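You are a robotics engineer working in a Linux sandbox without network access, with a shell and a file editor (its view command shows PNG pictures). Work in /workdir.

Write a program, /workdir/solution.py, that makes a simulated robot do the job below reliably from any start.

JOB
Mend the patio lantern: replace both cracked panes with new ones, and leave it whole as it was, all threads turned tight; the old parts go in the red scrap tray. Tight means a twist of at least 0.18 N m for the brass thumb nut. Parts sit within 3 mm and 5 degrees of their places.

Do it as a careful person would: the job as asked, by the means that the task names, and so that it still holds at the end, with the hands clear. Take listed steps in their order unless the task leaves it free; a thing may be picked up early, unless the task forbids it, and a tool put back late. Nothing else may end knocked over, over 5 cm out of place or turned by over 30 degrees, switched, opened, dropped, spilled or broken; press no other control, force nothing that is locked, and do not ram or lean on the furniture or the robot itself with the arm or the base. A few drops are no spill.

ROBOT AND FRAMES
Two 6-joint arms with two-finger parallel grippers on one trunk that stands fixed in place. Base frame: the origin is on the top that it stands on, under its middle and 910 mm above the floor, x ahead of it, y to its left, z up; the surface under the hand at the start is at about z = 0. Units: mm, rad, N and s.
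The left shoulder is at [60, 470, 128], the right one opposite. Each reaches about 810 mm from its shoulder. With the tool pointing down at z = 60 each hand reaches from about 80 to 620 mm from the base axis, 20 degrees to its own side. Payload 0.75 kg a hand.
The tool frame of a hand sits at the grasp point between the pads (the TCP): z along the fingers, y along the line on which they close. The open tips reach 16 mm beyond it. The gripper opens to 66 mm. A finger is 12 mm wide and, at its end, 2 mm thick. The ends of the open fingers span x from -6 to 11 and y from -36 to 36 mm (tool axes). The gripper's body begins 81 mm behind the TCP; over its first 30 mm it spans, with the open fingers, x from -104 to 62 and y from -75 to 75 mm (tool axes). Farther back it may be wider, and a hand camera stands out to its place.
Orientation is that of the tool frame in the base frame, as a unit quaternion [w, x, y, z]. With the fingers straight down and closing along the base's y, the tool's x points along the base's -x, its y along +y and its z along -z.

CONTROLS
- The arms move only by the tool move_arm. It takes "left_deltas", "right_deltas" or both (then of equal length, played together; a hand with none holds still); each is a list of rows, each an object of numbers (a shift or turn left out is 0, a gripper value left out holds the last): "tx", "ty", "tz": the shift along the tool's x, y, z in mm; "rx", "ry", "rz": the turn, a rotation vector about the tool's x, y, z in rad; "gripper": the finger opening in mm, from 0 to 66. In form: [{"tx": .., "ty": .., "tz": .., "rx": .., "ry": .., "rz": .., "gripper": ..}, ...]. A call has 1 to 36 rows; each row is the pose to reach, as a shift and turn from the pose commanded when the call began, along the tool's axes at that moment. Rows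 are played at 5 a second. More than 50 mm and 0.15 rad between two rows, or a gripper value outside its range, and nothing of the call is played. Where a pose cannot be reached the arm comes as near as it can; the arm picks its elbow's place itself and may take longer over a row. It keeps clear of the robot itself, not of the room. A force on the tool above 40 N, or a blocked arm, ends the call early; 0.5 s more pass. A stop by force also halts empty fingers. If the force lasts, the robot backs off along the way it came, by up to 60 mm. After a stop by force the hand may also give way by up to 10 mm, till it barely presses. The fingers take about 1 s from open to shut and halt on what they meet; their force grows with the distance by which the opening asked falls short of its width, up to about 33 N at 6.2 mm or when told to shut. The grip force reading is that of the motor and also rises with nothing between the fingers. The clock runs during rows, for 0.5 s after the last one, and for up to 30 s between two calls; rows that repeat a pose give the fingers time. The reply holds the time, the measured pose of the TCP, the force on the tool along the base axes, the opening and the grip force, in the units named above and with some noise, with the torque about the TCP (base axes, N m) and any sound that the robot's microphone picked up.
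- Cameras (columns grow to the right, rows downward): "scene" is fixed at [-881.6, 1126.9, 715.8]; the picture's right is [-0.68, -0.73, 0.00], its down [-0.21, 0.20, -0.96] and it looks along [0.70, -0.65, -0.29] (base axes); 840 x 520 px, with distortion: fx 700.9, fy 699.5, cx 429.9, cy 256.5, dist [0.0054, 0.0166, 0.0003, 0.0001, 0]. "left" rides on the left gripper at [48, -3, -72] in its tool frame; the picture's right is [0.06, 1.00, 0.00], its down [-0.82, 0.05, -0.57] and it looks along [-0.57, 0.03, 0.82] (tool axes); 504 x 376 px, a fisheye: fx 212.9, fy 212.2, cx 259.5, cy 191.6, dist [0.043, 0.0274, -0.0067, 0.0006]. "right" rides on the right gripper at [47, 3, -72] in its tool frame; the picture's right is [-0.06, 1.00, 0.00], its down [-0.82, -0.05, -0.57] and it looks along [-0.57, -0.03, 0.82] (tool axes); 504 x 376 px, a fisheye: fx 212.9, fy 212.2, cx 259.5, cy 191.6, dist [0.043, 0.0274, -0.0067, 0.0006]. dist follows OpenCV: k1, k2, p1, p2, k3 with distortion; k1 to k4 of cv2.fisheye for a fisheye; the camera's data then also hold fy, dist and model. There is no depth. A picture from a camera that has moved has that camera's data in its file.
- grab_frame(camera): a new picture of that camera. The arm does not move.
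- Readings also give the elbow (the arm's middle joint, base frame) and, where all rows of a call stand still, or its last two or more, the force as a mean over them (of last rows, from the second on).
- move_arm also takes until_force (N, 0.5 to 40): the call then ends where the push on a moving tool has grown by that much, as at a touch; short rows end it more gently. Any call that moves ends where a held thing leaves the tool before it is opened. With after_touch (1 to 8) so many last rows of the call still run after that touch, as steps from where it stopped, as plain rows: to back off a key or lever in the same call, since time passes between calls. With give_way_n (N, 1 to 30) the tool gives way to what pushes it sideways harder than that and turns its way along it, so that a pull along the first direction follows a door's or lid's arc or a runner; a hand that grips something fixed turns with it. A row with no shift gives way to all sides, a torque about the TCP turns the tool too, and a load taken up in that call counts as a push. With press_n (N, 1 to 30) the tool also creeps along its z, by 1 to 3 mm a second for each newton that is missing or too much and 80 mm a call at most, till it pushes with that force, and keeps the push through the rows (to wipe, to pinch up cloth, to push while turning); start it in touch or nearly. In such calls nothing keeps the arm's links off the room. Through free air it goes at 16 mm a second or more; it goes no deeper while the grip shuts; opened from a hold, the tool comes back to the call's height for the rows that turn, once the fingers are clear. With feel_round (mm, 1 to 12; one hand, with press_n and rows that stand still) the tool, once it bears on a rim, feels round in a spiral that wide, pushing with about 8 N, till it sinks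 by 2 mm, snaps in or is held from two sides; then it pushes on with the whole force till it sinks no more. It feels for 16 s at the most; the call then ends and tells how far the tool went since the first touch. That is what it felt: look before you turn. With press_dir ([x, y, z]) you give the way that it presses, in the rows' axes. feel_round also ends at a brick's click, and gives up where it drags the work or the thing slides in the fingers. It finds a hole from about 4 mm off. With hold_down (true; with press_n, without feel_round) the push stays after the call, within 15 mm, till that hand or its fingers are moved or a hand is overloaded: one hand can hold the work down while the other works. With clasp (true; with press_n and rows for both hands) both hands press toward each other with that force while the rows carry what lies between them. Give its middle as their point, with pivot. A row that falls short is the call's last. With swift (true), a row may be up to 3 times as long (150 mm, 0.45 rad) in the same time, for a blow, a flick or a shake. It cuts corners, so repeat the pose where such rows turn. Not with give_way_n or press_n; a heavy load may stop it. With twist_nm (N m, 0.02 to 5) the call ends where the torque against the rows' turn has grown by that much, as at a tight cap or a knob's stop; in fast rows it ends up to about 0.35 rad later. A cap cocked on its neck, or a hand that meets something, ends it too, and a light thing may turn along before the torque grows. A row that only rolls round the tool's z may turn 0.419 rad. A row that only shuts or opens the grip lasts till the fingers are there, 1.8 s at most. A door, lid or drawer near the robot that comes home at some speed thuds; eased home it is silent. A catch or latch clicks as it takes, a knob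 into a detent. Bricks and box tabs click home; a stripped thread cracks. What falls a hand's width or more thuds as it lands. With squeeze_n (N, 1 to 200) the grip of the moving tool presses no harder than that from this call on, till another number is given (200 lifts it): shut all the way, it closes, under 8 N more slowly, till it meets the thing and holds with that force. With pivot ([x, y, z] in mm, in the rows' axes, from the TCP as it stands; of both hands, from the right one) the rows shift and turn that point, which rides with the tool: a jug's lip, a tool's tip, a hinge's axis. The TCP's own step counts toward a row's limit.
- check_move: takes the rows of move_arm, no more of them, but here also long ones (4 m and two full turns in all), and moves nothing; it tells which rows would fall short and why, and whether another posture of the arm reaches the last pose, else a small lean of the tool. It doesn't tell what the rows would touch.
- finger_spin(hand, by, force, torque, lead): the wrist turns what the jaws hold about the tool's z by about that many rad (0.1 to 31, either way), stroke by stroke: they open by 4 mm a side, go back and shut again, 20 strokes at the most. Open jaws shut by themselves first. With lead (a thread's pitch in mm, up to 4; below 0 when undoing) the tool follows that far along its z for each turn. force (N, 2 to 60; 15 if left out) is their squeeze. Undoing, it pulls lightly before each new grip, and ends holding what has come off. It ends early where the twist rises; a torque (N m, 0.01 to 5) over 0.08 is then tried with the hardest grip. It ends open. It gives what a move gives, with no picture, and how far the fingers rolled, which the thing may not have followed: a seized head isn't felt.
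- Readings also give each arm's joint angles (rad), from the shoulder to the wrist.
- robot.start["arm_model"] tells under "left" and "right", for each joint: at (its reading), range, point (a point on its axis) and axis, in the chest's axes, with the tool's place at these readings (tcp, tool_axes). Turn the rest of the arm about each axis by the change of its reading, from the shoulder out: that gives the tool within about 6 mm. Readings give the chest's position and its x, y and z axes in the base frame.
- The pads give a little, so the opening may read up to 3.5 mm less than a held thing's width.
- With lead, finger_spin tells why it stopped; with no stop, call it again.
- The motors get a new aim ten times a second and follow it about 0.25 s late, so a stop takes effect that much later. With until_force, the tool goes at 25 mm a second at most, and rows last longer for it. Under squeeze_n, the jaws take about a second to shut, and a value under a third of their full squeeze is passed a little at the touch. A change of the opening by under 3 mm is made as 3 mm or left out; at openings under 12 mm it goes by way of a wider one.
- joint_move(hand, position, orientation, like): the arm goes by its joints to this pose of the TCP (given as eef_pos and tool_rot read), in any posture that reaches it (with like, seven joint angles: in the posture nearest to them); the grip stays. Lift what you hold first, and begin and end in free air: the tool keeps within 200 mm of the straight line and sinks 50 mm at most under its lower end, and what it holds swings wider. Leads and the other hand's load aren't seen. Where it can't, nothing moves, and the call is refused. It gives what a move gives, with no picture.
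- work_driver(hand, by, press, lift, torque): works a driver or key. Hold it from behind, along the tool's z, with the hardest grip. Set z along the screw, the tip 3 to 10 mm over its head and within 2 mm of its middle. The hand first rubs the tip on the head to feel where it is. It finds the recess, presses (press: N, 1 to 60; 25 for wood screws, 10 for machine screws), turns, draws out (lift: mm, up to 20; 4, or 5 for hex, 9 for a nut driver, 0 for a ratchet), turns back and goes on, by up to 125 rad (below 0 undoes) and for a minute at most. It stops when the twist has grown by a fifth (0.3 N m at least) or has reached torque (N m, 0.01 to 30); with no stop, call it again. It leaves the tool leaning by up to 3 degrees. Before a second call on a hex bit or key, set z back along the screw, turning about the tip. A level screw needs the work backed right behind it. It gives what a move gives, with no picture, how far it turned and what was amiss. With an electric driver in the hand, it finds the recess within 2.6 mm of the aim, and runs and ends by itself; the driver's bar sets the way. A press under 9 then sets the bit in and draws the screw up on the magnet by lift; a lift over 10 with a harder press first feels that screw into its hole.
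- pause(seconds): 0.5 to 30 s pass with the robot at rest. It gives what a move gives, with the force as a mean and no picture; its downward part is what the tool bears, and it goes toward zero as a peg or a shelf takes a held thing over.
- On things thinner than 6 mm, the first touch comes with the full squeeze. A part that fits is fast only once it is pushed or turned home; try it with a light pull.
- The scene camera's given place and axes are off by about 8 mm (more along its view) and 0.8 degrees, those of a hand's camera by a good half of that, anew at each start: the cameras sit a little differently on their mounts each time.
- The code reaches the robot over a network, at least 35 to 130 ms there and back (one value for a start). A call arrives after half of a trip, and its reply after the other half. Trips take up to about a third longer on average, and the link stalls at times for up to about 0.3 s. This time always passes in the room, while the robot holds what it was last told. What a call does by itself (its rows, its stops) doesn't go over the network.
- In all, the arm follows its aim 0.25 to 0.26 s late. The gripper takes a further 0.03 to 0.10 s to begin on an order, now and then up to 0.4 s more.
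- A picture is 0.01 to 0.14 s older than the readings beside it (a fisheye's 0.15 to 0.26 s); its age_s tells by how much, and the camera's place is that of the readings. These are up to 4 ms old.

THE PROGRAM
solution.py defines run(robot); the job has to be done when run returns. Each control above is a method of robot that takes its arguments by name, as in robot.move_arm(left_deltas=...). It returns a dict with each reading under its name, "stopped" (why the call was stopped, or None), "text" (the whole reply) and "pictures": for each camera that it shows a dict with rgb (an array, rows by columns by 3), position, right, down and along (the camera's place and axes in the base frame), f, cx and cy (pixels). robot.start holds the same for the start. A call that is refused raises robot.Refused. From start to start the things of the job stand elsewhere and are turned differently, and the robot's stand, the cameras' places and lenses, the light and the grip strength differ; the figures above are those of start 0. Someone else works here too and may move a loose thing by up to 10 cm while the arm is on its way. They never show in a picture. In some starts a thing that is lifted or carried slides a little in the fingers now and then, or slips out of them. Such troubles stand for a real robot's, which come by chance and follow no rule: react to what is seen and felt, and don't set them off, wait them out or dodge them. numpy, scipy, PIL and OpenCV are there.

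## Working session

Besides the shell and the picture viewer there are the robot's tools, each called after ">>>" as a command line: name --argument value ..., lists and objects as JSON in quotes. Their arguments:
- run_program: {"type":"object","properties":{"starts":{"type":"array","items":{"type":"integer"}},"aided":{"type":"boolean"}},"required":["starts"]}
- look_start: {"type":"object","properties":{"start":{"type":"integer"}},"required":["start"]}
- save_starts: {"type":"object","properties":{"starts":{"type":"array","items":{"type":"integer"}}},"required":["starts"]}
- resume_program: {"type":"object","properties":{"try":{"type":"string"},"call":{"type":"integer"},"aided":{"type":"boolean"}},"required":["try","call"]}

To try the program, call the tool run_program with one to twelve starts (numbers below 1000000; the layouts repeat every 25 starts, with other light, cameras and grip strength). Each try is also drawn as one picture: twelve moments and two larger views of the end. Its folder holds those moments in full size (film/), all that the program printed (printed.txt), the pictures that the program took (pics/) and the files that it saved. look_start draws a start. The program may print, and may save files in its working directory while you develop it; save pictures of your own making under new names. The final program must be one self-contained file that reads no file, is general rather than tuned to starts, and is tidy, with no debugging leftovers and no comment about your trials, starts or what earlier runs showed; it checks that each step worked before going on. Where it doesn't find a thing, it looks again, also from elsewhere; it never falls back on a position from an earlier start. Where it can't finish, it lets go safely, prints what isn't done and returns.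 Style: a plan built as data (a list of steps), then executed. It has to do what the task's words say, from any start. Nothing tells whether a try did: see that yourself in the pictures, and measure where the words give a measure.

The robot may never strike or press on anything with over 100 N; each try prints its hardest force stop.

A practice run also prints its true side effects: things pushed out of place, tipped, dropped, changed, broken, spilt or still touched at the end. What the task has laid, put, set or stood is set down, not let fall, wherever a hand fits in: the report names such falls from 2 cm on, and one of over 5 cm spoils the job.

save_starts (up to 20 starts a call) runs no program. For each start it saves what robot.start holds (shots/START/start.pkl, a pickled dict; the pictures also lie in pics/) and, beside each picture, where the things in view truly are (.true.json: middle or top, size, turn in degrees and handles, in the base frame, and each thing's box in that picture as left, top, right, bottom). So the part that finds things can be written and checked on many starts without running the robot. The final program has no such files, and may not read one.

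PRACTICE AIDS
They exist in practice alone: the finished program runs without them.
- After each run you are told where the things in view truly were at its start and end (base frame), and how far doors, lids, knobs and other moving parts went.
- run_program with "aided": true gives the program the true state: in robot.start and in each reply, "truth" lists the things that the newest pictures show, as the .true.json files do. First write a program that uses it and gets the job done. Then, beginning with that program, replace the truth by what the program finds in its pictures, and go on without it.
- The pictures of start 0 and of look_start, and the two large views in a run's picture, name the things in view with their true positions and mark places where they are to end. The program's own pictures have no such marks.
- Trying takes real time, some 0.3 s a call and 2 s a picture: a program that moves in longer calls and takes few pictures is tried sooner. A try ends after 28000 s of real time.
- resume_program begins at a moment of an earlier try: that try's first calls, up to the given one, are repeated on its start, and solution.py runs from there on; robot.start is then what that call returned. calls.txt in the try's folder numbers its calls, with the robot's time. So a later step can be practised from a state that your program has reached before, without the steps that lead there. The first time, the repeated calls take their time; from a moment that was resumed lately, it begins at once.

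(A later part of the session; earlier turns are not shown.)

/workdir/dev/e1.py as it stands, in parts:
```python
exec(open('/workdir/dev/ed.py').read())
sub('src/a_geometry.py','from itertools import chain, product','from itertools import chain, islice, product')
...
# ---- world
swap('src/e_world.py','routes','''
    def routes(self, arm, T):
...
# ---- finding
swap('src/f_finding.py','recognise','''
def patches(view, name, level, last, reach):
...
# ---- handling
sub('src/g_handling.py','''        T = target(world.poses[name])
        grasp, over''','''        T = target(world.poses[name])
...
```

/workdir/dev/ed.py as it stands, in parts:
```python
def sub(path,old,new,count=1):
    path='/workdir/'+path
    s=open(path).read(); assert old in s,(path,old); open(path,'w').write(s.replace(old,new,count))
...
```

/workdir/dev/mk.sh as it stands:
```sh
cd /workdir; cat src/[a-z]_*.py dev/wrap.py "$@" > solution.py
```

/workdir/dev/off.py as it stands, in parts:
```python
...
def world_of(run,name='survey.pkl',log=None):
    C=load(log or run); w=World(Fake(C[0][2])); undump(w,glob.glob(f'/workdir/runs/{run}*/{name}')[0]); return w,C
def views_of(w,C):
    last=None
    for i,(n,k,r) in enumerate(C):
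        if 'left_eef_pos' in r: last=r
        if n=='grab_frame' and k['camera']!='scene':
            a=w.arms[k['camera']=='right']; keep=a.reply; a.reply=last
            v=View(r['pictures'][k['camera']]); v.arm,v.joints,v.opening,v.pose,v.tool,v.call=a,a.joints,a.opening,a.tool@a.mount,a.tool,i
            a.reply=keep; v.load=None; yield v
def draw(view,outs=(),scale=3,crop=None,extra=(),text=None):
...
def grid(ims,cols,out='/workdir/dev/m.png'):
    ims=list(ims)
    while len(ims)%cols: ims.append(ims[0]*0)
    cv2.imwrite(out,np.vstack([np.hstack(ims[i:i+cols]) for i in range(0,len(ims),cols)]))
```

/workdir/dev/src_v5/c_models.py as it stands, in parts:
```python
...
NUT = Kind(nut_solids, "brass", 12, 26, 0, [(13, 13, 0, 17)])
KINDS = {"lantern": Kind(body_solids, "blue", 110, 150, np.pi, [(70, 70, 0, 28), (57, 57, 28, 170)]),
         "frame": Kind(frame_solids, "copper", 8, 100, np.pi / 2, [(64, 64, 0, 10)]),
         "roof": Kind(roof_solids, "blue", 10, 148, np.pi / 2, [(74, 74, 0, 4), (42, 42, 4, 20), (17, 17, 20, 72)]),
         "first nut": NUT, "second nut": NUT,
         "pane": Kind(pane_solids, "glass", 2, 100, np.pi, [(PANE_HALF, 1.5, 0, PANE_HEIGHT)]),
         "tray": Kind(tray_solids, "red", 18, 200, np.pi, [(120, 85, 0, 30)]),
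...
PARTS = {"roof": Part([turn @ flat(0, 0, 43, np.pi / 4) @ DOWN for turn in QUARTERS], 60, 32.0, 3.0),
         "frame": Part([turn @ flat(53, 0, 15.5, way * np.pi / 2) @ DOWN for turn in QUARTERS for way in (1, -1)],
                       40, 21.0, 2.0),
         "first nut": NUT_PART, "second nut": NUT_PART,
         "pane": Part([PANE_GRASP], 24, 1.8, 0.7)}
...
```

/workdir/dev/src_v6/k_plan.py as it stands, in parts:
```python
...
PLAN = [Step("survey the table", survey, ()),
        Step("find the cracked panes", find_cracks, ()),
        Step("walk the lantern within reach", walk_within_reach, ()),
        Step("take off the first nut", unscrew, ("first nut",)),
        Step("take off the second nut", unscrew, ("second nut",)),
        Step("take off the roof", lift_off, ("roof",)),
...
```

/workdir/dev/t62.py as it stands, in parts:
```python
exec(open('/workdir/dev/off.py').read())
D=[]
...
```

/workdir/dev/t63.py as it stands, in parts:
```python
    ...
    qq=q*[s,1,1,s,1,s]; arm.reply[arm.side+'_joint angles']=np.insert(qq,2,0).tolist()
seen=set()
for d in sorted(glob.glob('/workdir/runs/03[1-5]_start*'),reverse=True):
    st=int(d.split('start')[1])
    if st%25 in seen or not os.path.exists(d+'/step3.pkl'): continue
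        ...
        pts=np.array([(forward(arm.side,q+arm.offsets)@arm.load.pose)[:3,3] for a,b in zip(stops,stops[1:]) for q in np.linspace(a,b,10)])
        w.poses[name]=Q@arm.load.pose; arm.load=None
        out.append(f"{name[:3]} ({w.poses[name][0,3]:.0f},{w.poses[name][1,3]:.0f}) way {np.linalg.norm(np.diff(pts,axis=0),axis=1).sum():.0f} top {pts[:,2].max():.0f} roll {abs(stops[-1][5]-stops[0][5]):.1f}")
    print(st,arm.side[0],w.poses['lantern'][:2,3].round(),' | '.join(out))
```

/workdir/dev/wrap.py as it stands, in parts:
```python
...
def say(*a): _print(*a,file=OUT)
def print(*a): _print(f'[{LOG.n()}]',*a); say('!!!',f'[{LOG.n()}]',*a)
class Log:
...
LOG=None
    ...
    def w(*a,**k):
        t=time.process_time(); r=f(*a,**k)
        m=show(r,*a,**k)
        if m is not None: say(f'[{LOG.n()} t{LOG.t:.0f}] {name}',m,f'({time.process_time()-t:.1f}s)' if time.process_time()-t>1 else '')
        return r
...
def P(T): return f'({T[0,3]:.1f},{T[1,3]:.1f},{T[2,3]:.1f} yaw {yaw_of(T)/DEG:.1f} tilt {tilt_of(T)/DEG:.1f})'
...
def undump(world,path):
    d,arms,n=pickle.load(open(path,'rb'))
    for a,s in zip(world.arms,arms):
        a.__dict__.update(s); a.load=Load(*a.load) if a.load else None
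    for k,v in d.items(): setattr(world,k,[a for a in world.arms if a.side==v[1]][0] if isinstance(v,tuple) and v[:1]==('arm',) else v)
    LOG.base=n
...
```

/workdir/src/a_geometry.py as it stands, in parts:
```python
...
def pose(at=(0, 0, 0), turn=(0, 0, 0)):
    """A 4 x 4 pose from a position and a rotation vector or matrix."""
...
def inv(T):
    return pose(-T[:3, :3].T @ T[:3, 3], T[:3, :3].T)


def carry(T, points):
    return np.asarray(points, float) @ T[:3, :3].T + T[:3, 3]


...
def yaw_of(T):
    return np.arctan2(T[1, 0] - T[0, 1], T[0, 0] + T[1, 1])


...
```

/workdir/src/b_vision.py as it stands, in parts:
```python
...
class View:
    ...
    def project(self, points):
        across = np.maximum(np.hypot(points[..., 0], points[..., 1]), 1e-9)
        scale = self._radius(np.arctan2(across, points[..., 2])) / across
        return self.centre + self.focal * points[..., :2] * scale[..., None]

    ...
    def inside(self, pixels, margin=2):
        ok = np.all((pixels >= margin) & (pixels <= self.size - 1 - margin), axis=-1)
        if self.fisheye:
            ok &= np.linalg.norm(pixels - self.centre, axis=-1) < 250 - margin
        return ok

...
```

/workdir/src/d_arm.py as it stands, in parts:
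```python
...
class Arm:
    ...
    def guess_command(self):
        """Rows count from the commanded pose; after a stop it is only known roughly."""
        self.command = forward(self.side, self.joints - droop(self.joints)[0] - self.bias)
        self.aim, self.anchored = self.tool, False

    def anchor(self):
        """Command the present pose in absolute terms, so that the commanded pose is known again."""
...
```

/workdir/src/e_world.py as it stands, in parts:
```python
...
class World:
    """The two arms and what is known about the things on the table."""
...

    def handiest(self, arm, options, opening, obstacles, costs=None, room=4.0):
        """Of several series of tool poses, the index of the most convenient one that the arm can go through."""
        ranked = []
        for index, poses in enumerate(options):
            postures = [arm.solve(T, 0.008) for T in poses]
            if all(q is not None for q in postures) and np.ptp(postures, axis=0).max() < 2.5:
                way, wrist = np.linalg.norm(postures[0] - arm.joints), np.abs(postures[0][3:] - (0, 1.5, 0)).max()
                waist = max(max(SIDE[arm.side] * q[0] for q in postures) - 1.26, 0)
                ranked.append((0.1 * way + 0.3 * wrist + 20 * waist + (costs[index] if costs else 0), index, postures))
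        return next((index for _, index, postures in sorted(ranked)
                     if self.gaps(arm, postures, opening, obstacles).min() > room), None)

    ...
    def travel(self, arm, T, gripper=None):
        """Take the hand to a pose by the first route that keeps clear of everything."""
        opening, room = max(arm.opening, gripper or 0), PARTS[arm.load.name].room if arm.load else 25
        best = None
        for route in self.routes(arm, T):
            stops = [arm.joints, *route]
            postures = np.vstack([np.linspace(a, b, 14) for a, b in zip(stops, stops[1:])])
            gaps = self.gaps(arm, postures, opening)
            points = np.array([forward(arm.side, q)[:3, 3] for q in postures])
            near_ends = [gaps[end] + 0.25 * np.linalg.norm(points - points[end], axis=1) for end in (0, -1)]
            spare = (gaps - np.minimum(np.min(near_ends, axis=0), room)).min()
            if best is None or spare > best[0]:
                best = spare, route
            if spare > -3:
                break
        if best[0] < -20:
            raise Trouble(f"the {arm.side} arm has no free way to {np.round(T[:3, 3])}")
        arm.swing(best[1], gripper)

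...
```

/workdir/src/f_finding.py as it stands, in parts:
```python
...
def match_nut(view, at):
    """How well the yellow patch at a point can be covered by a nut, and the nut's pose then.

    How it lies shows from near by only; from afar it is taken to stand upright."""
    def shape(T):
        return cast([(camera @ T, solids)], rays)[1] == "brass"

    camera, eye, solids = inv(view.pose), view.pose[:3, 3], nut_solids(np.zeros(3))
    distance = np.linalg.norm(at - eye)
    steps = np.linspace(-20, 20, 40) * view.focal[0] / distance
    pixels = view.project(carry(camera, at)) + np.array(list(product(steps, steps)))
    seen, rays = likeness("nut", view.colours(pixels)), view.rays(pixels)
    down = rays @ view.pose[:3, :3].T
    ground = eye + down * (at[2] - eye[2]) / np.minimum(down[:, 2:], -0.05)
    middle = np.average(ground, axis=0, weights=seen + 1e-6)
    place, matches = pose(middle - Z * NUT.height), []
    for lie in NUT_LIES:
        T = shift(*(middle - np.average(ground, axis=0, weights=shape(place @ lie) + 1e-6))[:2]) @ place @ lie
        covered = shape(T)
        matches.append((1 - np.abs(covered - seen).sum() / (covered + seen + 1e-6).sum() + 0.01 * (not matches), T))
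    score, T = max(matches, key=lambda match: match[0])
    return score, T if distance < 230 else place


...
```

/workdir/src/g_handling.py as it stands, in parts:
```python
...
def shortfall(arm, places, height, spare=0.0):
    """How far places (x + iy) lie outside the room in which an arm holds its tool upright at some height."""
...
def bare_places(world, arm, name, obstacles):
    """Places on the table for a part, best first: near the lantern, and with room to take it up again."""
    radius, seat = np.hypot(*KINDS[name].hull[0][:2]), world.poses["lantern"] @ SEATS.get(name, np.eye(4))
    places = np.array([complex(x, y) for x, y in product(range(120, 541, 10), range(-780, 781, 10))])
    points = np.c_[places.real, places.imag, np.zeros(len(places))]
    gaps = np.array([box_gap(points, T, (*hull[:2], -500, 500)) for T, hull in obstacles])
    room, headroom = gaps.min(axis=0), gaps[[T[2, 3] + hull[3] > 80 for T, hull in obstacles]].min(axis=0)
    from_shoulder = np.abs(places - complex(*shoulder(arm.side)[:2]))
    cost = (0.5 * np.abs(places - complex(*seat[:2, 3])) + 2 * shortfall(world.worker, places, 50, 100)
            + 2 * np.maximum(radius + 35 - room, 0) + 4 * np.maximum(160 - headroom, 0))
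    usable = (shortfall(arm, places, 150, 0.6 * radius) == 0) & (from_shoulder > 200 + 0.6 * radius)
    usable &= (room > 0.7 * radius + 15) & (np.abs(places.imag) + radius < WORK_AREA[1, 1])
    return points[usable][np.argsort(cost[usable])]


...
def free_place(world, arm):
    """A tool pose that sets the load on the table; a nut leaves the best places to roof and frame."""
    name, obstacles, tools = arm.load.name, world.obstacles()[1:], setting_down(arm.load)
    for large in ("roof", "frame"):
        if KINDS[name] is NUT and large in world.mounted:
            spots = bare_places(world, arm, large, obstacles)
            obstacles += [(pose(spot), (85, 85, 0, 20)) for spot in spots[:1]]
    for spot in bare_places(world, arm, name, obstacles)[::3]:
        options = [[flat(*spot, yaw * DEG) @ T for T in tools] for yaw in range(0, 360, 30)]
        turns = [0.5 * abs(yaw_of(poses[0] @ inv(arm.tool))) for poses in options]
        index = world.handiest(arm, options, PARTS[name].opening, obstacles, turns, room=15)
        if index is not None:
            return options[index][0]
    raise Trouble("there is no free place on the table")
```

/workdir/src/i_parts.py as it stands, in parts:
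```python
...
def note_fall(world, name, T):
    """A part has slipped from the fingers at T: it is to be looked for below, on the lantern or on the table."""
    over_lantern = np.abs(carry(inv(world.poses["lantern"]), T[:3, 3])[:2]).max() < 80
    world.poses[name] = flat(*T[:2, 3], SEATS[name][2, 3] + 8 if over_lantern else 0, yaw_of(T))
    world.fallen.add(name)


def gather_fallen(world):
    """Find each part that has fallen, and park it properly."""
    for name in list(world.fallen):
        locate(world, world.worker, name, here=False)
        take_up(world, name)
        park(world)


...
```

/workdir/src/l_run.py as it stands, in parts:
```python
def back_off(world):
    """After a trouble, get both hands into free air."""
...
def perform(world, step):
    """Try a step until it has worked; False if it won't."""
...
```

```bash
cd /workdir && cat > dev/e2.py <<'EOF'
exec(open('/workdir/dev/ed.py').read())
sub('src/f_finding.py','''    return score, T if distance < 230 else place''','''    return score, T if distance < 230 and view.inside(pixels).all() else place''')
sub('src/f_finding.py','''How it lies shows from near by only; from afar it is taken to stand upright.''','''How it lies shows only in a full view from near by; else it is taken to stand upright.''')
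sub('src/e_world.py','''costs=None, room=4.0):''','''costs=None, room=4.0, inertia=0.1):''')
sub('src/e_world.py','''                ranked.append((0.1 * way + 0.3 * wrist + 20 * waist + (costs[index] if costs else 0), index, postures))''','''                cost = inertia * way + 0.3 * wrist + 20 * waist + (costs[index] if costs else 0)
                ranked.append((cost, index, postures))''')
sub('src/g_handling.py','''        turns = [0.5 * abs(yaw_of(poses[0] @ inv(arm.tool))) for poses in options]
        index = world.handiest(arm, options, PARTS[name].opening, obstacles, turns, room=15)''','''        index = world.handiest(arm, options, PARTS[name].opening, obstacles, room=15, inertia=0.6)''')
sub('src/g_handling.py','''2 * shortfall(world.worker, places, 50, 100)
            + 2 * np.maximum(radius + 35 - room, 0) + 4 * np.maximum(160 - headroom, 0))''','''2 * shortfall(world.worker, places, 50, SP(radius))
            + 2 * np.maximum(radius + 35 - room, 0) + 4 * np.maximum(HR - headroom, 0))''')
sub('src/g_handling.py','''if KINDS[name] is NUT and large in world.mounted:''','''if RES and KINDS[name] is NUT and large in world.mounted:''')
EOF
python3 dev/e2.py
python3 - <<'EOF'
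s=open('/workdir/dev/t63.py').read()
s=s.replace("seen=set()\n","seen=set()\nRES=int(sys.argv[1]); HR=float(sys.argv[2]); SP=eval(sys.argv[3]); ST={}\n")
s=s.replace("        w.poses[name]=Q@","        ST.setdefault(name,[]).append((np.linalg.norm(np.diff(pts,axis=0),axis=1).sum(),pts[:,2].max(),abs(stops[-1][5]-stops[0][5])))\n        w.poses[name]=Q@")
s=s.replace("    print(st,","    if len(sys.argv)>4: print(st,")
s+="print(sys.argv[1:4],{k:(np.mean(v,axis=0).round(1).tolist(),np.max(v,axis=0).round(1).tolist()) for k,v in ST.items()})\n"
open('/workdir/dev/t63.py','w').write(s)
EOF
(python3 dev/t63.py 1 160 "lambda r:100"; python3 dev/t63.py 1 145 "lambda r:50";python3 dev/t63.py 0 145 "lambda r:50") & (python3 dev/t63.py 1 145 "lambda r:20+0.5*r" v; python3 dev/t63.py 0 145 "lambda r:20+0.5*r"  ); wait
```

```text
['1', '160', 'lambda r:100'] {'first nut': ([574.2, 200.1, 1.3], [973.6, 286.9, 2.4]), 'second nut': ([676.7, 221.2, 1.1], [1036.9, 349.9, 1.6]), 'roof': ([530.3, 232.2, 0.2], [1086.6, 433.0, 0.6]), 'frame': ([603.1, 218.2, 0.5], [1085.3, 372.3, 1.8])}
61 l [196. 177.] fir (280,570) way 488 top 187 roll 1.2 | sec (400,510) way 575 top 187 roll 0.9 | roo (400,130) way 466 top 304 roll 0.0 | fra (410,320) way 506 top 294 roll 0.3
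60 r [203. -59.] fir (410,-60) way 354 top 187 roll 2.1 | sec (280,-480) way 472 top 187 roll 1.1 | roo (400,-190) way 693 top 326 roll 0.2 | fra (390,-390) way 572 top 218 roll 0.2
59 r [283. -62.] fir (440,-140) way 837 top 351 roll 4.9 | sec (300,-640) way 911 top 254 roll 1.2 | roo (380,-290) way 410 top 208 roll 0.4 | fra (320,-490) way 613 top 210 roll 0.4
58 r [ 201. -149.] fir (400,-290) way 445 top 187 roll 0.3 | sec (400,-350) way 430 top 189 roll 2.8 | roo (410,-140) way 372 top 212 roll 0.5 | fra (280,-680) way 803 top 218 roll 0.1
57 l [205. 125.] fir (420,70) way 396 top 192 roll 0.5 | sec (280,630) way 532 top 186 roll 1.3 | roo (400,210) way 470 top 303 roll 0.6 | fra (400,500) way 625 top 218 roll 0.3
56 r [210. -97.] fir (280,-590) way 525 top 187 roll 1.0 | sec (420,-70) way 365 top 189 roll 0.2 | roo (400,-230) way 669 top 326 roll 0.0 | fra (380,-430) way 567 top 218 roll 0.0
55 r [271. -34.] fir (280,-390) way 410 top 186 roll 0.1 | sec (280,-470) way 757 top 286 roll 0.0 | roo (400,-350) way 598 top 303 roll 0.5 | fra (370,-580) way 1137 top 441 roll 0.3
54 r [ 350. -151.] fir (230,40) way 336 top 195 roll 0.6 | sec (280,-440) way 375 top 187 roll 2.4 | roo (400,-360) way 657 top 327 roll 0.2 | fra (350,-560) way 583 top 200 roll 0.3
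53 l [300. 123.] fir (140,240) way 320 top 191 roll 0.6 | sec (280,600) way 750 top 187 roll 0.4 | roo (420,270) way 644 top 326 roll 2.8 | fra (400,570) way 1021 top 436 roll 1.3
52 r [243. -75.] fir (280,-450) way 462 top 187 roll 0.0 | sec (430,-80) way 318 top 188 roll 0.3 | roo (400,-400) way 627 top 304 roll 0.2 | fra (280,-600) way 754 top 207 roll 0.1
51 r [225. -53.] fir (420,-70) way 407 top 254 roll 0.2 | sec (280,-590) way 639 top 187 roll 1.4 | roo (390,-230) way 403 top 205 roll 0.0 | fra (310,-420) way 553 top 207 roll 0.6
50 l [254.  42.] fir (280,450) way 461 top 186 roll 2.6 | sec (280,530) way 830 top 286 roll 1.1 | roo (400,400) way 650 top 303 roll 0.5 | fra (420,160) way 798 top 356 roll 1.6
49 r [223. -91.] fir (420,-320) way 536 top 190 roll 1.5 | sec (280,-620) way 559 top 186 roll 1.1 | roo (350,-480) way 597 top 210 roll 0.0 | fra (410,-170) way 379 top 218 roll 0.3
48 r [237. -67.] fir (430,-90) way 304 top 187 roll 0.5 | sec (280,-600) way 760 top 193 roll 1.0 | roo (390,-250) way 399 top 204 roll 0.2 | fra (330,-470) way 593 top 204 roll 0.8
47 r [ 241. -106.] fir (280,-580) way 811 top 209 roll 1.4 | sec (350,-580) way 485 top 188 roll 1.2 | roo (400,-240) way 671 top 330 roll 0.4 | fra (370,-440) way 550 top 218 roll 0.5
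46 l [273.  72.] fir (280,570) way 578 top 187 roll 1.4 | sec (350,580) way 829 top 287 roll 1.2 | roo (400,430) way 643 top 304 roll 0.0 | fra (430,200) way 387 top 218 roll 1.8
45 r [ 225. -103.] fir (430,-110) way 409 top 194 roll 0.5 | sec (280,-610) way 528 top 187 roll 1.0 | roo (390,-260) way 388 top 204 roll 0.4 | fra (340,-460) way 547 top 199 roll 0.5
44 r [213. -62.] fir (280,-510) way 686 top 187 roll 1.3 | sec (350,-520) way 485 top 187 roll 0.9 | roo (410,-160) way 380 top 204 roll 0.4 | fra (380,-380) way 548 top 218 roll 0.3
42 r [213. -61.] fir (420,-70) way 355 top 194 roll 0.9 | sec (280,-570) way 564 top 187 roll 1.2 | roo (410,-200) way 402 top 204 roll 0.9 | fra (390,-440) way 617 top 218 roll 0.4
41 r [193. -59.] fir (410,-60) way 374 top 187 roll 0.1 | sec (280,-570) way 555 top 186 roll 0.9 | roo (400,-220) way 734 top 433 roll 0.1 | fra (310,-420) way 555 top 206 roll 0.1
39 l [225.  67.] fir (280,510) way 454 top 187 roll 1.2 | sec (350,520) way 721 top 187 roll 1.3 | roo (400,370) way 769 top 327 roll 0.2 | fra (410,160) way 360 top 201 roll 1.8
38 r [216. -56.] fir (280,-540) way 744 top 187 roll 1.3 | sec (150,-250) way 303 top 194 roll 0.8 | roo (380,-400) way 560 top 210 roll 0.2 | fra (400,-600) way 813 top 218 roll 0.3
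['1', '145', 'lambda r:20+0.5*r'] {'first nut': ([486.0, 199.9, 1.1], [836.9, 351.1, 4.9]), 'second nut': ([579.2, 204.4, 1.1], [910.9, 286.7, 2.8]), 'roof': ([554.6, 276.3, 0.4], [768.8, 433.2, 2.8]), 'frame': ([630.9, 242.7, 0.6], [1136.8, 441.0, 1.8])}
['1', '145', 'lambda r:50'] {'first nut': ([486.2, 199.9, 1.1], [836.9, 351.1, 4.9]), 'second nut': ([590.0, 204.0, 1.1], [910.9, 286.7, 2.8]), 'roof': ([565.3, 281.6, 0.4], [794.6, 433.2, 2.8]), 'frame': ([634.9, 241.9, 0.6], [1136.8, 441.0, 1.8])}
['0', '145', 'lambda r:20+0.5*r'] {'first nut': ([417.2, 193.9, 0.7], [635.5, 286.7, 1.3]), 'second nut': ([472.8, 205.9, 0.8], [716.1, 286.7, 1.4]), 'roof': ([645.4, 251.5, 0.3], [1040.3, 433.7, 1.6]), 'frame': ([765.9, 265.4, 0.4], [1225.7, 437.0, 1.2])}
['0', '145', 'lambda r:50'] {'first nut': ([417.2, 193.9, 0.7], [635.5, 286.7, 1.3]), 'second nut': ([481.8, 202.4, 0.8], [716.1, 286.7, 1.4]), 'roof': ([654.7, 256.3, 0.3], [1100.1, 433.7, 1.6]), 'frame': ([768.5, 265.5, 0.4], [1225.7, 437.0, 1.2])}
```

```bash
cd /workdir && cat > dev/e3.py <<'EOF'
exec(open('/workdir/dev/ed.py').read())
sub('src/e_world.py','if best is None or spare > best[0]:','if best is None or spare > best[0] + 3:')
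sub('src/e_world.py','''            if spare > -3:
                break''','''            if best[0] > -4:
                break''')
EOF
python3 dev/e3.py
(python3 dev/t63.py 1 160 "lambda r:50"; python3 dev/t63.py 1 150 "lambda r:50") & (python3 dev/t63.py 1 175 "lambda r:50"; python3 dev/t63.py 0 160 "lambda r:50"  ); wait
```

```text
['1', '175', 'lambda r:50'] {'first nut': ([543.2, 190.0, 1.1], [959.2, 211.3, 1.9]), 'second nut': ([741.3, 219.3, 1.1], [1372.4, 356.9, 1.6]), 'roof': ([578.0, 218.0, 0.2], [1101.7, 433.0, 0.6]), 'frame': ([676.3, 231.4, 0.4], [1253.7, 441.0, 2.1])}
['1', '160', 'lambda r:50'] {'first nut': ([460.2, 189.4, 1.0], [813.1, 232.9, 2.0]), 'second nut': ([605.6, 216.1, 1.1], [970.2, 349.9, 2.7]), 'roof': ([523.1, 227.6, 0.2], [1086.6, 433.0, 0.6]), 'frame': ([572.3, 198.3, 0.5], [854.6, 205.9, 1.8])}
['0', '160', 'lambda r:50'] {'first nut': ([461.9, 195.3, 0.9], [684.6, 286.9, 1.3]), 'second nut': ([490.1, 204.4, 0.9], [754.3, 286.7, 1.4]), 'roof': ([793.9, 293.9, 0.2], [1168.6, 434.3, 0.5]), 'frame': ([584.9, 249.3, 0.7], [1078.2, 437.0, 1.8])}
['1', '150', 'lambda r:50'] {'first nut': ([467.7, 197.4, 1.2], [791.9, 351.1, 4.9]), 'second nut': ([558.6, 202.0, 1.1], [926.6, 286.7, 3.3]), 'roof': ([520.4, 237.7, 0.3], [880.9, 330.3, 2.8]), 'frame': ([604.6, 221.5, 0.5], [1149.6, 436.0, 1.8])}
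```

```bash
cd /workdir && cat > dev/e4.py <<'EOF'
exec(open('/workdir/dev/ed.py').read())
sub('src/g_handling.py','SP(radius)','50')
sub('src/g_handling.py','HR - headroom','160 - headroom')
sub('src/g_handling.py','if RES and KINDS','if KINDS')
EOF
python3 dev/e4.py
grep -n "" runs/035_start56/out.txt | sed -n '/=== STEP 3/,$p' | head -40; sed -n 128,136p runs/035_start56/calls.txt
cat > dev/x2.py <<'EOF'
def main(robot):
    w=World(robot); undump(w,'/workdir/runs/035_start56/step3.pkl'); LOG.base=133
    del w.mounted['first nut']
    for a in w.arms: a.reply=robot.start; a.guess_command(); a.anchor()
    note_fall(w,'first nut',w.worker.tool)
    say(P(w.poses['first nut']))
    back_off(w); gather_fallen(w)
    perform(w,PLAN[13]); perform(w,PLAN[14])
EOF
sh dev/mk.sh dev/x2.py
```

```text
54:=== STEP 3 call 92 t 216: take off the first nut
55:[98 t232] recognise right lantern (209.9,-97.2,0.6 yaw -148.2 tilt 0.1) q 1.00 n 218 <patio lantern [207.0, -96.0, 85.0] 32.0 0> 
56:[100 t236] approach right lantern at (192.8,-169.1,176.3 yaw -86.6 tilt 0.0) err [-0.12  0.05 -0.75 -0.06  0.18 -0.01] q [ 1.16 -0.09  1.84  0.01  1.38  2.74] 
57:[102 t241] felt_place [-0.05 -0.01] grip [-0.04 -0.22] end [-0.14 -0.11] 
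58:[106 t251] felt_place [0.01 0.08] grip [0.01 0.2 ] end [0.01 0.1 ] 
59:[111 t262] felt_place [-0.09 -0.06] grip [-0.1  -0.08] end [-0.1  -0.08] 
60:[115 t272] felt_place [0.16 0.04] grip [ 0.19 -0.22] end [ 0.09 -0.02] 
61:[119 t282] felt_place [ 0.05 -0.04] grip [0.04 0.24] end [0.14 0.04] 
62:[123 t292] felt_place [ 0.02 -0.14] grip [-0.02  0.18] end [-0.12 -0.32] 
63:[127 t302] felt_place [-0.09  0.32] grip [-0.04 -0.18] end [-0.33  0.13] 
64:[128 t303] comes_free True -2.2 
65:[129 t304] seize right first nut F [ 0.5 -0.6 -1.8] o 23.3 
66:   # 132 move_arm ['heard: thud', 'stopped in row 32 (right hand): the held thing left the tool; the commanded pose is now the measured one']
67:!!! [132] take off the first nut: the first nut has slipped out of the fingers
68:[136 t320] recognise right first nut NONE<brass thumb nut [385.0, -398.0, 12.0] -14.0 90> <brass thumb nut [224.0, -23.0, 165.0] 32.0 0> 
69:[139 t327] recognise right first nut NONE<brass thumb nut [385.0, -398.0, 12.0] -14.0 90> <brass thumb nut [224.0, -23.0, 165.0] 32.0 0> 
70:[142 t334] recognise right first nut NONE<brass thumb nut [385.0, -398.0, 12.0] -14.0 90> <brass thumb nut [224.0, -23.0, 165.0] 32.0 0> 
71:[145 t339] recognise right first nut NONE<brass thumb nut [385.0, -398.0, 12.0] -14.0 90> <brass thumb nut [224.0, -23.0, 165.0] 32.0 0> 
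72:!!! [145] take off the first nut: the first nut is not to be seen
73:[148 t342] recognise right first nut NONE<brass thumb nut [385.0, -398.0, 12.0] -14.0 90> <brass thumb nut [224.0, -23.0, 165.0] 32.0 0> 
74:[151 t349] recognise right first nut NONE<brass thumb nut [385.0, -398.0, 12.0] -14.0 90> <brass thumb nut [224.0, -23.0, 165.0] 32.0 0> 
75:[154 t356] recognise right first nut NONE<brass thumb nut [385.0, -398.0, 12.0] -14.0 90> <brass thumb nut [224.0, -23.0, 165.0] 32.0 0> 
76:[157 t363] recognise right first nut NONE<brass thumb nut [385.0, -398.0, 12.0] -14.0 90> <brass thumb nut [224.0, -23.0, 165.0] 32.0 0> 
77:!!! [157] take off the first nut: the first nut is not to be seen
78:[160 t366] recognise right first nut NONE<brass thumb nut [385.0, -398.0, 12.0] -14.0 90> <brass thumb nut [224.0, -23.0, 165.0] 32.0 0> 
79:[163 t373] recognise right first nut NONE<brass thumb nut [385.0, -398.0, 12.0] -14.0 90> <brass thumb nut [224.0, -23.0, 165.0] 32.0 0> 
80:[166 t379] recognise right first nut NONE<brass thumb nut [385.0, -398.0, 12.0] -14.0 90> <brass thumb nut [224.0, -23.0, 165.0] 32.0 0> 
81:[170 t393] recognise right first nut NONE<brass thumb nut [385.0, -398.0, 12.0] -14.0 90> <brass thumb nut [224.0, -23.0, 165.0] 32.0 0> 
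82:!!! [170] take off the first nut: the first nut is not to be seen
83:[173 t397] recognise right first nut NONE<brass thumb nut [385.0, -398.0, 12.0] -14.0 90> <brass thumb nut [224.0, -23.0, 165.0] 32.0 0> 
84:[176 t404] recognise right first nut NONE<brass thumb nut [385.0, -398.0, 12.0] -14.0 90> <brass thumb nut [224.0, -23.0, 165.0] 32.0 0> 
85:[179 t411] recognise right first nut NONE<brass thumb nut [385.0, -398.0, 12.0] -14.0 90> <brass thumb nut [224.0, -23.0, 165.0] 32.0 0> 
86:[182 t416] recognise right first nut NONE<brass thumb nut [385.0, -398.0, 12.0] -14.0 90> <brass thumb nut [224.0, -23.0, 165.0] 32.0 0> 
87:!!! [182] take off the first nut: the first nut is not to be seen
88:[185 t420] recognise right first nut NONE<brass thumb nut [385.0, -398.0, 12.0] -14.0 90> <brass thumb nut [224.0, -23.0, 165.0] 32.0 0> 
89:[188 t427] recognise right first nut NONE<brass thumb nut [385.0, -398.0, 12.0] -14.0 90> <brass thumb nut [224.0, -23.0, 165.0] 32.0 0> 
90:[191 t434] recognise right first nut NONE<brass thumb nut [385.0, -398.0, 12.0] -14.0 90> <brass thumb nut [224.0, -23.0, 165.0] 32.0 0> 
91:[194 t439] recognise right first nut NONE<brass thumb nut [385.0, -398.0, 12.0] -14.0 90> <brass thumb nut [224.0, -23.0, 165.0] 32.0 0> 
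92:!!! [194] take off the first nut: the first nut is not to be seen
93:!!! [194] GAVE UP at 3
128 303.1 s move_arm
129 304.1 s move_arm
130 306.9 s move_arm
131 308.8 s move_arm
132 315.8 s move_arm
133 316.6 s joint_move
134 319.2 s move_arm
135 320.3 s pause
136 320.3 s grab_frame
```

>>> resume_program --try "035_start56" --call 133 --aided true

```text
start 56: the program ran to its end; ended at 515 s after 112 calls; force stops 0; side effects: none; picture: runs/037_start56/film.png
truly, at the start (base frame, mm): patio lantern middle [159.0, -72.0, 85.0], turned -4.0 degrees; lantern pane middle [233.0, -310.0, 65.0], turned 92.0 degrees; lantern pane middle [180.0, -313.0, 65.0], turned 92.0 degrees; lantern pane middle [162.0, -22.0, 85.0], turned -4.0 degrees; lantern pane middle [109.0, -68.0, 85.0], turned 86.0 degrees; lantern frame middle [159.0, -72.0, 148.0], turned -4.0 degrees; lantern roof middle [159.0, -72.0, 189.0], turned -4.0 degrees; brass thumb nut middle [103.0, -120.0, 165.0], turned -4.0 degrees; brass thumb nut middle [215.0, -23.0, 165.0], turned -4.0 degrees; cracked pane middle [155.0, -122.0, 85.0], turned -4.0 degrees; cracked pane middle [209.0, -75.0, 85.0], turned 86.0 degrees; scrap tray top [206.0, 174.0, 4.0], turned 117.0 degrees; pane block middle [207.0, -312.0, 17.0], turned 92.0 degrees
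truly, at the end (base frame, mm): patio lantern middle [207.0, -96.0, 85.0], turned 32.0 degrees; lantern pane middle [233.0, -310.0, 65.0], turned 92.0 degrees; lantern pane middle [180.0, -313.0, 65.0], turned 92.0 degrees; lantern pane middle [181.0, -54.0, 85.0], turned 32.0 degrees; lantern pane middle [165.0, -122.0, 85.0], turned 122.0 degrees; lantern frame middle [207.0, -96.0, 148.0], turned 32.0 degrees; lantern roof middle [207.0, -96.0, 189.0], turned 32.0 degrees; brass thumb nut middle [190.0, -168.0, 165.0], turned 24.0 degrees; brass thumb nut middle [224.0, -24.0, 165.0], turned 32.0 degrees; cracked pane middle [234.0, -139.0, 85.0], turned 32.0 degrees; cracked pane middle [249.0, -70.0, 85.0], turned 122.0 degrees; scrap tray top [206.0, 174.0, 4.0], turned 117.0 degrees; pane block middle [207.0, -312.0, 17.0], turned 92.0 degrees; red scrap tray middle [206.0, 174.0, 15.0], turned 117.0 degrees; leaflet middle [-206.0, -60.0, 133.0], turned 76.0 degrees
```

```bash
cd /workdir && cut -c1-260 runs/037_start56/out.txt | grep -v resisting_twist | head -70
```

```text
(368.2,-473.5,0.0 yaw -64.8 tilt 0.0)
[138 t322] match_nut right d 291 s 0.88 (385.7,-401.4,0.0 yaw 0.0 tilt 0.0) mid [ 385.72 -401.42    8.5 ] <brass thumb nut [385.0, -398.0, 12.0] -14.0 90> <brass thumb nut [224.0, -23.0, 165.0] 32.0 0> 
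[141 t327] match_nut right d 146 s 0.91 (387.1,-392.1,12.6 yaw -100.0 tilt 90.0) mid [ 385.59 -400.46   12.6 ] <brass thumb nut [385.0, -398.0, 12.0] -14.0 90> <brass thumb nut [224.0, -23.0, 165.0] 32.0 0> 
[144 t335] match_nut right d 149 s 0.93 (386.6,-393.8,12.6 yaw -100.0 tilt 90.0) mid [ 385.14 -402.14   12.6 ] <brass thumb nut [385.0, -398.0, 12.0] -14.0 90> <brass thumb nut [224.0, -23.0, 165.0] 32.0 0> 
[145 t339] approach right first nut at (383.7,-410.0,16.8 yaw -100.0 tilt 40.0) err [-0.28 -0.55  0.29  0.3  -0.23 -0.15] q [-0.21  0.23  2.25  0.92  0.94  0.93] 
[146 t341] seize right first nut F [ 0.5  1.  -0.8] o 23.3 
[147 t343] free_place right first nut (338.0,-620.0,1.1 yaw -0.0 tilt 10.0) lean 40 
[150 t352] measure_load True first nut in hand [ 6.69  1.26 21.19 -0.96 51.39  0.36] 
[151 t354] descend True z 35.5 miss [ 0.27 -0.11 -1.13] bear 2.4 F [ 0.8 -0.7  1.9] o 23.3 
[164 t366] descend False z 11.5 miss [ 0.24 -0.61  6.66] bear 7.8 F [-3.4  1.4  9.4] o 23.3 
[164 t366] touch_down -3.3 at (338.4,-620.7,-2.1 yaw -0.2 tilt 9.6) 
[169 t374] match_nut right d 122 s 0.97 (331.2,-621.5,0.0 yaw 0.0 tilt 0.0) mid [ 331.19 -621.46    8.5 ] <brass thumb nut [333.0, -618.0, 9.0] 23.0 0> <brass thumb nut [224.0, -23.0, 165.0] 32.0 0> 
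[172 t380] match_nut right d 147 s 0.96 (332.6,-621.5,0.0 yaw 0.0 tilt 0.0) mid [ 332.61 -621.52    8.5 ] <brass thumb nut [333.0, -618.0, 9.0] 23.0 0> <brass thumb nut [224.0, -23.0, 165.0] 32.0 0> 
[174 t385] approach right first nut at (332.6,-621.5,18.5 yaw 0.0 tilt 0.0) err [ 0.1   0.16 -0.91  0.08  0.08 -0.1 ] q [-0.5   0.1   2.2   0.    0.84 -0.44] 
[175 t386] seize right first nut F [-0.5  0.1 -0.6] o 23.0 
[179 t395] recognise right lantern (210.5,-96.7,1.0 yaw -148.4 tilt 0.2) q 1.00 n 85 <patio lantern [207.0, -96.0, 85.0] 32.0 0> 
[179 t395] measure_load True first nut in hand [ 0.08 -0.07 19.31  0.06  0.15  0.1 ] 
[191 t407] descend True z 167.5 miss [ 0.21 -0.34 -0.11] bear 1.3 F [0.  1.4 1.8] o 23.0 
[194 t410] descend False z 160.0 miss [-0.21  0.08  3.09] bear 11.3 F [ 0.4  1.6 11.9] o 23.0 
[200 t425] recognise right lantern (209.2,-96.9,0.8 yaw -148.2 tilt 0.1) q 1.00 n 183 <patio lantern [207.0, -96.0, 85.0] 32.0 0> 
[202 t429] approach right lantern at (192.4,-169.1,182.4 yaw -132.7 tilt 0.0) err [ 0.03 -0.07 -0.35 -0.01  0.08 -0.16] q [ 1.16 -0.09  1.82  0.01  1.4  -2.74] 
[204 t434] felt_place [-0.   -0.27] grip [ 0.17 -0.13] end [-0.03 -0.23] 
[211 t447] felt_place [-0.06  0.08] grip [-0.03  0.13] end [-0.03 -0.27] 
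[215 t457] felt_place [-0.15 -0.2 ] grip [-0.07 -0.15] end [-0.17 -0.35] 
[219 t466] felt_place [0.12 0.24] grip [0.08 0.25] end [ 0.18 -0.06] 
[224 t477] felt_place [-0.23  0.09] grip [-0.14  0.2 ] end [-0.24  0.1 ] 
[228 t487] felt_place [ 0.03 -0.22] grip [0.39 0.11] end [-0.01  0.22] 
[233 t498] felt_place [-0.08  0.03] grip [-0.35 -0.26] end [-0.05 -0.46] 
   # 237 move_arm ['stopped in row 3 (right hand): the torque grew by the amount asked; the commanded pose is now the measured one']
[237 t505] felt_place [-0.03 -0.25] grip [-0.17 -0.39] end [-0.07 -0.29] 
```

```bash
cd /workdir && cut -c1-200 runs/035_start50/out.txt | sed -n '/=== STEP 3/,$p' | grep -v felt_place | head -24; sed -n 150,158p runs/035_start50/calls.txt
cat > dev/x3.py <<'EOF'
def main(robot):
    w=World(robot); undump(w,'/workdir/runs/035_start50/step3.pkl'); LOG.base=155
    del w.mounted['first nut']
    for a in w.arms: a.reply=robot.start; a.guess_command(); a.anchor()
    note_fall(w,'first nut',w.worker.tool)
    say(P(w.poses['first nut']))
    back_off(w); gather_fallen(w)
    perform(w,PLAN[13])
EOF
sh dev/mk.sh dev/x3.py
```

```text
=== STEP 3 call 116 t 264: take off the first nut
[120 t273] recognise left lantern (252.4,41.4,0.3 yaw -24.6 tilt 0.4) q 0.90 n 208 <patio lantern [258.0, 42.0, 85.0] 156.0 0> 
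[121 t276] approach left lantern at (322.6,68.4,175.4 yaw 143.8 tilt 0.0) err [-0.68 -0.32 -0.13  0.05 -0.04 -0.02] q [-0.96  0.42  1.14 -0.08  1.56  2.74] 
[148 t341] comes_free True -1.4 
[149 t342] seize left first nut F [ 0.8 -1.2 -0.1] o 23.1 
   # 154 move_arm ['heard: thud, thud', 'stopped in row 9 (left hand): the held thing left the tool; the commanded pose is now the measured one']
!!! [154] take off the first nut: the first nut has slipped out of the fingers
[158 t364] recognise left first nut NONE<brass thumb nut [574.0, 154.0, 9.0] 25.0 180> <brass thumb nut [189.0, 15.0, 165.0] 156.0 0> 
[161 t371] recognise left first nut NONE<brass thumb nut [574.0, 154.0, 9.0] 25.0 180> <brass thumb nut [189.0, 15.0, 165.0] 156.0 0> 
[164 t377] recognise left first nut NONE<brass thumb nut [574.0, 154.0, 9.0] 25.0 180> <brass thumb nut [189.0, 15.0, 165.0] 156.0 0> 
[167 t382] recognise left first nut (572.0,151.9,-6.6 yaw -0.0 tilt 4.4) q 0.86 n 19 <brass thumb nut [574.0, 154.0, 9.0] 25.0 180> <brass thumb nut [189.0, 15.0, 165.0] 156.0 0> 
!!! [167] take off the first nut: there is no grasp for the first nut
[170 t385] recognise left first nut (571.6,152.5,-13.8 yaw 0.0 tilt 8.5) q 0.96 n 22 <brass thumb nut [574.0, 154.0, 9.0] 25.0 180> <brass thumb nut [189.0, 15.0, 165.0] 156.0 0> 
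!!! [170] take off the first nut: there is no grasp for the first nut
[173 t388] recognise left first nut (572.0,152.5,-19.4 yaw 0.1 tilt 12.5) q 0.91 n 21 <brass thumb nut [574.0, 154.0, 9.0] 25.0 180> <brass thumb nut [189.0, 15.0, 165.0] 156.0 0> 
!!! [173] take off the first nut: there is no grasp for the first nut
[176 t392] recognise left first nut (572.3,151.7,-21.8 yaw 0.2 tilt 15.8) q 0.87 n 20 <brass thumb nut [574.0, 154.0, 9.0] 25.0 180> <brass thumb nut [189.0, 15.0, 165.0] 156.0 0> 
!!! [176] take off the first nut: there is no grasp for the first nut
[179 t394] recognise left first nut (572.3,151.5,-21.8 yaw 0.3 tilt 18.7) q 1.00 n 23 <brass thumb nut [574.0, 154.0, 9.0] 25.0 180> <brass thumb nut [189.0, 15.0, 165.0] 156.0 0> 
!!! [179] take off the first nut: there is no grasp for the first nut
!!! [179] GAVE UP at 3
150 345.4 s move_arm
151 348.2 s move_arm
152 351.1 s move_arm
153 356.7 s move_arm
154 359.0 s move_arm
155 359.8 s joint_move
156 363.0 s move_arm
157 364.1 s pause
158 364.1 s grab_frame
```

>>> resume_program --try "035_start50" --call 155 --aided true

```text
start 50: the program ran to its end; ended at 509 s after 73 calls; force stops 0; side effects: none; picture: runs/038_start50/film.png
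truly, at the start (base frame, mm): patio lantern middle [167.0, 38.0, 85.0], turned -136.0 degrees; lantern pane middle [243.0, 254.0, 65.0], turned -89.0 degrees; lantern pane middle [296.0, 255.0, 65.0], turned -89.0 degrees; lantern pane middle [202.0, 2.0, 85.0], turned -136.0 degrees; lantern pane middle [203.0, 73.0, 85.0], turned -46.0 degrees; lantern frame middle [167.0, 38.0, 148.0], turned -136.0 degrees; lantern roof middle [167.0, 38.0, 189.0], turned -136.0 degrees; brass thumb nut middle [168.0, 112.0, 165.0], turned -136.0 degrees; brass thumb nut middle [166.0, -36.0, 165.0], turned -136.0 degrees; cracked pane middle [132.0, 74.0, 85.0], turned -136.0 degrees; cracked pane middle [131.0, 3.0, 85.0], turned -46.0 degrees; scrap tray top [267.0, -231.0, 4.0], turned -76.0 degrees; pane block middle [269.0, 254.0, 17.0], turned -89.0 degrees; red scrap tray middle [267.0, -231.0, 15.0], turned -76.0 degrees; leaflet middle [685.0, 174.0, 133.0], turned -82.0 degrees
truly, at the end (base frame, mm): patio lantern middle [259.0, 42.0, 85.0], turned 156.0 degrees; lantern pane middle [243.0, 254.0, 65.0], turned -89.0 degrees; lantern pane middle [296.0, 255.0, 65.0], turned -89.0 degrees; lantern pane middle [238.0, -4.0, 85.0], turned 156.0 degrees; lantern pane middle [304.0, 22.0, 85.0], turned -114.0 degrees; lantern frame middle [259.0, 42.0, 148.0], turned 156.0 degrees; lantern roof middle [259.0, 42.0, 189.0], turned 156.0 degrees; brass thumb nut middle [427.0, 187.0, 9.0], turned -65.0 degrees; brass thumb nut middle [189.0, 15.0, 165.0], turned 156.0 degrees; cracked pane middle [279.0, 87.0, 85.0], turned 156.0 degrees; cracked pane middle [213.0, 62.0, 85.0], turned -114.0 degrees; scrap tray top [267.0, -231.0, 4.0], turned -76.0 degrees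; pane block middle [269.0, 254.0, 17.0], turned -89.0 degrees; leaflet middle [686.0, 174.0, 133.0], turned -82.0 degrees; red scrap tray middle [267.0, -231.0, 15.0], turned -76.0 degrees
[210] put back the first nut: the left arm has no free way to [422. 184.  76.]
[210] put back the first nut: the left arm has no free way to [422. 184.  76.]
[210] put back the first nut: the left arm has no free way to [422. 184.  76.]
[228] put back the first nut: the left arm has no free way to [422. 184.  76.]
[228] put back the first nut: the left arm has no free way to [422. 184.  76.]
[228] put back the first nut: the left arm has no free way to [422. 184.  76.]
```

```bash
cd /workdir && cut -c1-260 runs/038_start50/out.txt | grep -v resisting_twist | head -70
```

```text
(404.3,205.0,0.0 yaw 166.3 tilt 0.0)
[160 t366] match_nut left d 236 s 0.54 (307.1,208.5,34.0 yaw 0.0 tilt 0.0) mid [307.1  208.51  42.5 ] <brass thumb nut [574.0, 154.0, 9.0] 25.0 180> <brass thumb nut [189.0, 15.0, 165.0] 156.0 0> 
[160 t366] match_nut left d 263 s 0.56 (308.1,283.5,34.0 yaw 0.0 tilt 0.0) mid [308.14 283.49  42.5 ] <brass thumb nut [574.0, 154.0, 9.0] 25.0 180> <brass thumb nut [189.0, 15.0, 165.0] 156.0 0> 
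[160 t366] match_nut left d 262 s 0.50 (304.3,282.2,34.0 yaw 0.0 tilt 0.0) mid [304.31 282.24  42.5 ] <brass thumb nut [574.0, 154.0, 9.0] 25.0 180> <brass thumb nut [189.0, 15.0, 165.0] 156.0 0> 
[163 t374] match_nut left d 260 s 0.51 (317.9,215.3,34.0 yaw 0.0 tilt 0.0) mid [317.9  215.25  42.5 ] <brass thumb nut [574.0, 154.0, 9.0] 25.0 180> <brass thumb nut [189.0, 15.0, 165.0] 156.0 0> 
[163 t374] match_nut left d 273 s 0.53 (317.0,283.4,34.0 yaw 0.0 tilt 0.0) mid [317.   283.35  42.5 ] <brass thumb nut [574.0, 154.0, 9.0] 25.0 180> <brass thumb nut [189.0, 15.0, 165.0] 156.0 0> 
[163 t374] match_nut left d 280 s 0.54 (270.4,202.2,34.0 yaw 0.0 tilt 0.0) mid [270.37 202.18  42.5 ] <brass thumb nut [574.0, 154.0, 9.0] 25.0 180> <brass thumb nut [189.0, 15.0, 165.0] 156.0 0> 
[166 t380] match_nut left d 260 s 0.53 (316.8,214.2,34.0 yaw 0.0 tilt 0.0) mid [316.78 214.19  42.5 ] <brass thumb nut [574.0, 154.0, 9.0] 25.0 180> <brass thumb nut [189.0, 15.0, 165.0] 156.0 0> 
[166 t380] match_nut left d 281 s 0.51 (268.9,202.6,34.0 yaw 0.0 tilt 0.0) mid [268.94 202.58  42.5 ] <brass thumb nut [574.0, 154.0, 9.0] 25.0 180> <brass thumb nut [189.0, 15.0, 165.0] 156.0 0> 
[166 t380] match_nut left d 302 s 0.51 (238.0,201.9,34.0 yaw 0.0 tilt 0.0) mid [238.04 201.87  42.5 ] <brass thumb nut [574.0, 154.0, 9.0] 25.0 180> <brass thumb nut [189.0, 15.0, 165.0] 156.0 0> 
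[166 t380] match_nut left d 343 s 0.53 (213.1,201.4,0.0 yaw 0.0 tilt 0.0) mid [213.12 201.39   8.5 ] <brass thumb nut [574.0, 154.0, 9.0] 25.0 180> <brass thumb nut [189.0, 15.0, 165.0] 156.0 0> 
[169 t385] match_nut left d 272 s 0.51 (316.4,280.8,34.0 yaw 0.0 tilt 0.0) mid [316.38 280.84  42.5 ] <brass thumb nut [574.0, 154.0, 9.0] 25.0 180> <brass thumb nut [189.0, 15.0, 165.0] 156.0 0> 
[169 t385] match_nut left d 281 s 0.55 (311.2,293.7,34.0 yaw 0.0 tilt 0.0) mid [311.2  293.66  42.5 ] <brass thumb nut [574.0, 154.0, 9.0] 25.0 180> <brass thumb nut [189.0, 15.0, 165.0] 156.0 0> 
[169 t385] match_nut left d 328 s 0.92 (566.5,153.9,0.0 yaw 0.0 tilt 0.0) mid [566.47 153.91   8.5 ] <brass thumb nut [574.0, 154.0, 9.0] 25.0 180> <brass thumb nut [189.0, 15.0, 165.0] 156.0 0> 
[169 t385] match_nut left d 444 s 0.63 (227.2,-90.9,0.0 yaw 0.0 tilt 0.0) mid [227.17 -90.87   8.5 ] <brass thumb nut [574.0, 154.0, 9.0] 25.0 180> <brass thumb nut [189.0, 15.0, 165.0] 156.0 0> 
[172 t390] match_nut left d 155 s 0.94 (566.9,153.0,0.0 yaw 0.0 tilt 0.0) mid [566.92 153.01   8.5 ] <brass thumb nut [574.0, 154.0, 9.0] 25.0 180> <brass thumb nut [189.0, 15.0, 165.0] 156.0 0> 
[177 t400] approach left first nut at (563.4,153.0,17.2 yaw 180.0 tilt 40.0) err [ 0.19 -0.1  -0.07  0.09  0.19 -0.24] q [-0.67  0.67  1.44  0.73  0.6   1.82] 
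[178 t401] seize left first nut F [-1.6  2.1 -0.8] o 23.1 
[179 t404] free_place left first nut (420.0,190.0,0.0 yaw -90.0 tilt 0.0) lean 40 
[184 t423] measure_load True first nut in hand [ -12.81    0.01   21.27   61.02    0.3  -168.78] 
[185 t425] descend True z 38.5 miss [-0.95  0.73 -1.14] bear -0.1 F [-4.5  1.3  0.3] o 23.1 
[201 t441] descend False z 14.5 miss [ 1.1  -1.24  2.93] bear 5.1 F [-0.3  2.1  5.2] o 23.1 
[201 t441] touch_down -7.1 at (421.3,188.6,-7.1 yaw -90.1 tilt 0.5) 
[206 t448] match_nut left d 156 s 0.94 (421.9,190.1,0.0 yaw 0.0 tilt 0.0) mid [421.87 190.14   8.5 ] <brass thumb nut [427.0, 187.0, 9.0] -65.0 180> <brass thumb nut [189.0, 15.0, 165.0] 156.0 0> 
[210 t461] match_nut left d 152 s 0.94 (422.0,187.4,17.0 yaw 0.0 tilt 180.0) mid [422.05 187.36   8.5 ] <brass thumb nut [427.0, 187.0, 9.0] -65.0 180> <brass thumb nut [189.0, 15.0, 165.0] 156.0 0> 
!!! [210] put back the first nut: the left arm has no free way to [422. 184.  76.]
!!! [210] put back the first nut: the left arm has no free way to [422. 184.  76.]
!!! [210] put back the first nut: the left arm has no free way to [422. 184.  76.]
[213 t471] recognise left lantern (253.8,42.1,0.4 yaw -24.0 tilt 0.2) q 0.94 n 186 <patio lantern [259.0, 42.0, 85.0] 156.0 0> 
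[216 t476] recognise left block (266.0,255.1,-0.5 yaw 91.3 tilt 0.1) q 0.98 n 42 <pane block [269.0, 254.0, 17.0] -89.0 0> 
[220 t488] recognise right tray (263.2,-229.3,-3.6 yaw 103.8 tilt 0.2) q 0.96 n 159 <red scrap tray [267.0, -231.0, 15.0] -76.0 0> 
[224 t497] match_nut left d 297 s 0.91 (423.4,186.6,0.0 yaw 0.0 tilt 0.0) mid [423.39 186.58   8.5 ] <brass thumb nut [427.0, 187.0, 9.0] -65.0 180> <brass thumb nut [189.0, 15.0, 165.0] 156.0 0> 
[224 t497] match_nut left d 297 s 0.53 (318.5,280.4,34.0 yaw 0.0 tilt 0.0) mid [318.54 280.38  42.5 ] <brass thumb nut [427.0, 187.0, 9.0] -65.0 180> <brass thumb nut [189.0, 15.0, 165.0] 156.0 0> 
[224 t497] match_nut left d 304 s 0.57 (269.7,202.5,34.0 yaw 0.0 tilt 0.0) mid [269.69 202.54  42.5 ] <brass thumb nut [427.0, 187.0, 9.0] -65.0 180> <brass thumb nut [189.0, 15.0, 165.0] 156.0 0> 
[228 t509] match_nut left d 152 s 0.94 (422.2,187.6,17.0 yaw 0.0 tilt 180.0) mid [422.2  187.62   8.5 ] <brass thumb nut [427.0, 187.0, 9.0] -65.0 180> <brass thumb nut [189.0, 15.0, 165.0] 156.0 0> 
!!! [228] put back the first nut: the left arm has no free way to [422. 184.  76.]
!!! [228] put back the first nut: the left arm has no free way to [422. 184.  76.]
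!!! [228] put back the first nut: the left arm has no free way to [422. 184.  76.]
```

```bash
cd /workdir && cat > dev/t64.py <<'EOF'
exec(open('/workdir/dev/off.py').read())
ims=[]
for run,src,calls,base,pts in (('038_start50','035_start50',(172,206,210,228),155,[(567,153),(422,190),(422,187),(422,187)]),('037_start56','035_start56',(169,172),133,[(331,-621),(332,-621)])):
    w,C=world_of(src,'step3.pkl',run)
    for v in views_of(w,C):
        if v.call+base in calls:
            p=pts[calls.index(v.call+base)]
            c=v.project(carry(inv(v.pose),[*p,11])).round().astype(int)
            e=v.pose[:3,3]-[*p,11]
            ims.append(draw(v,scale=6,crop=(c[0]-32,c[1]-32,c[0]+32,c[1]+32),text=f'{v.call+base} off {np.degrees(np.arccos(e[2]/np.linalg.norm(e))):.0f}'))
grid(ims,3)
EOF
python3 dev/t64.py
```

```text
(no output)
```

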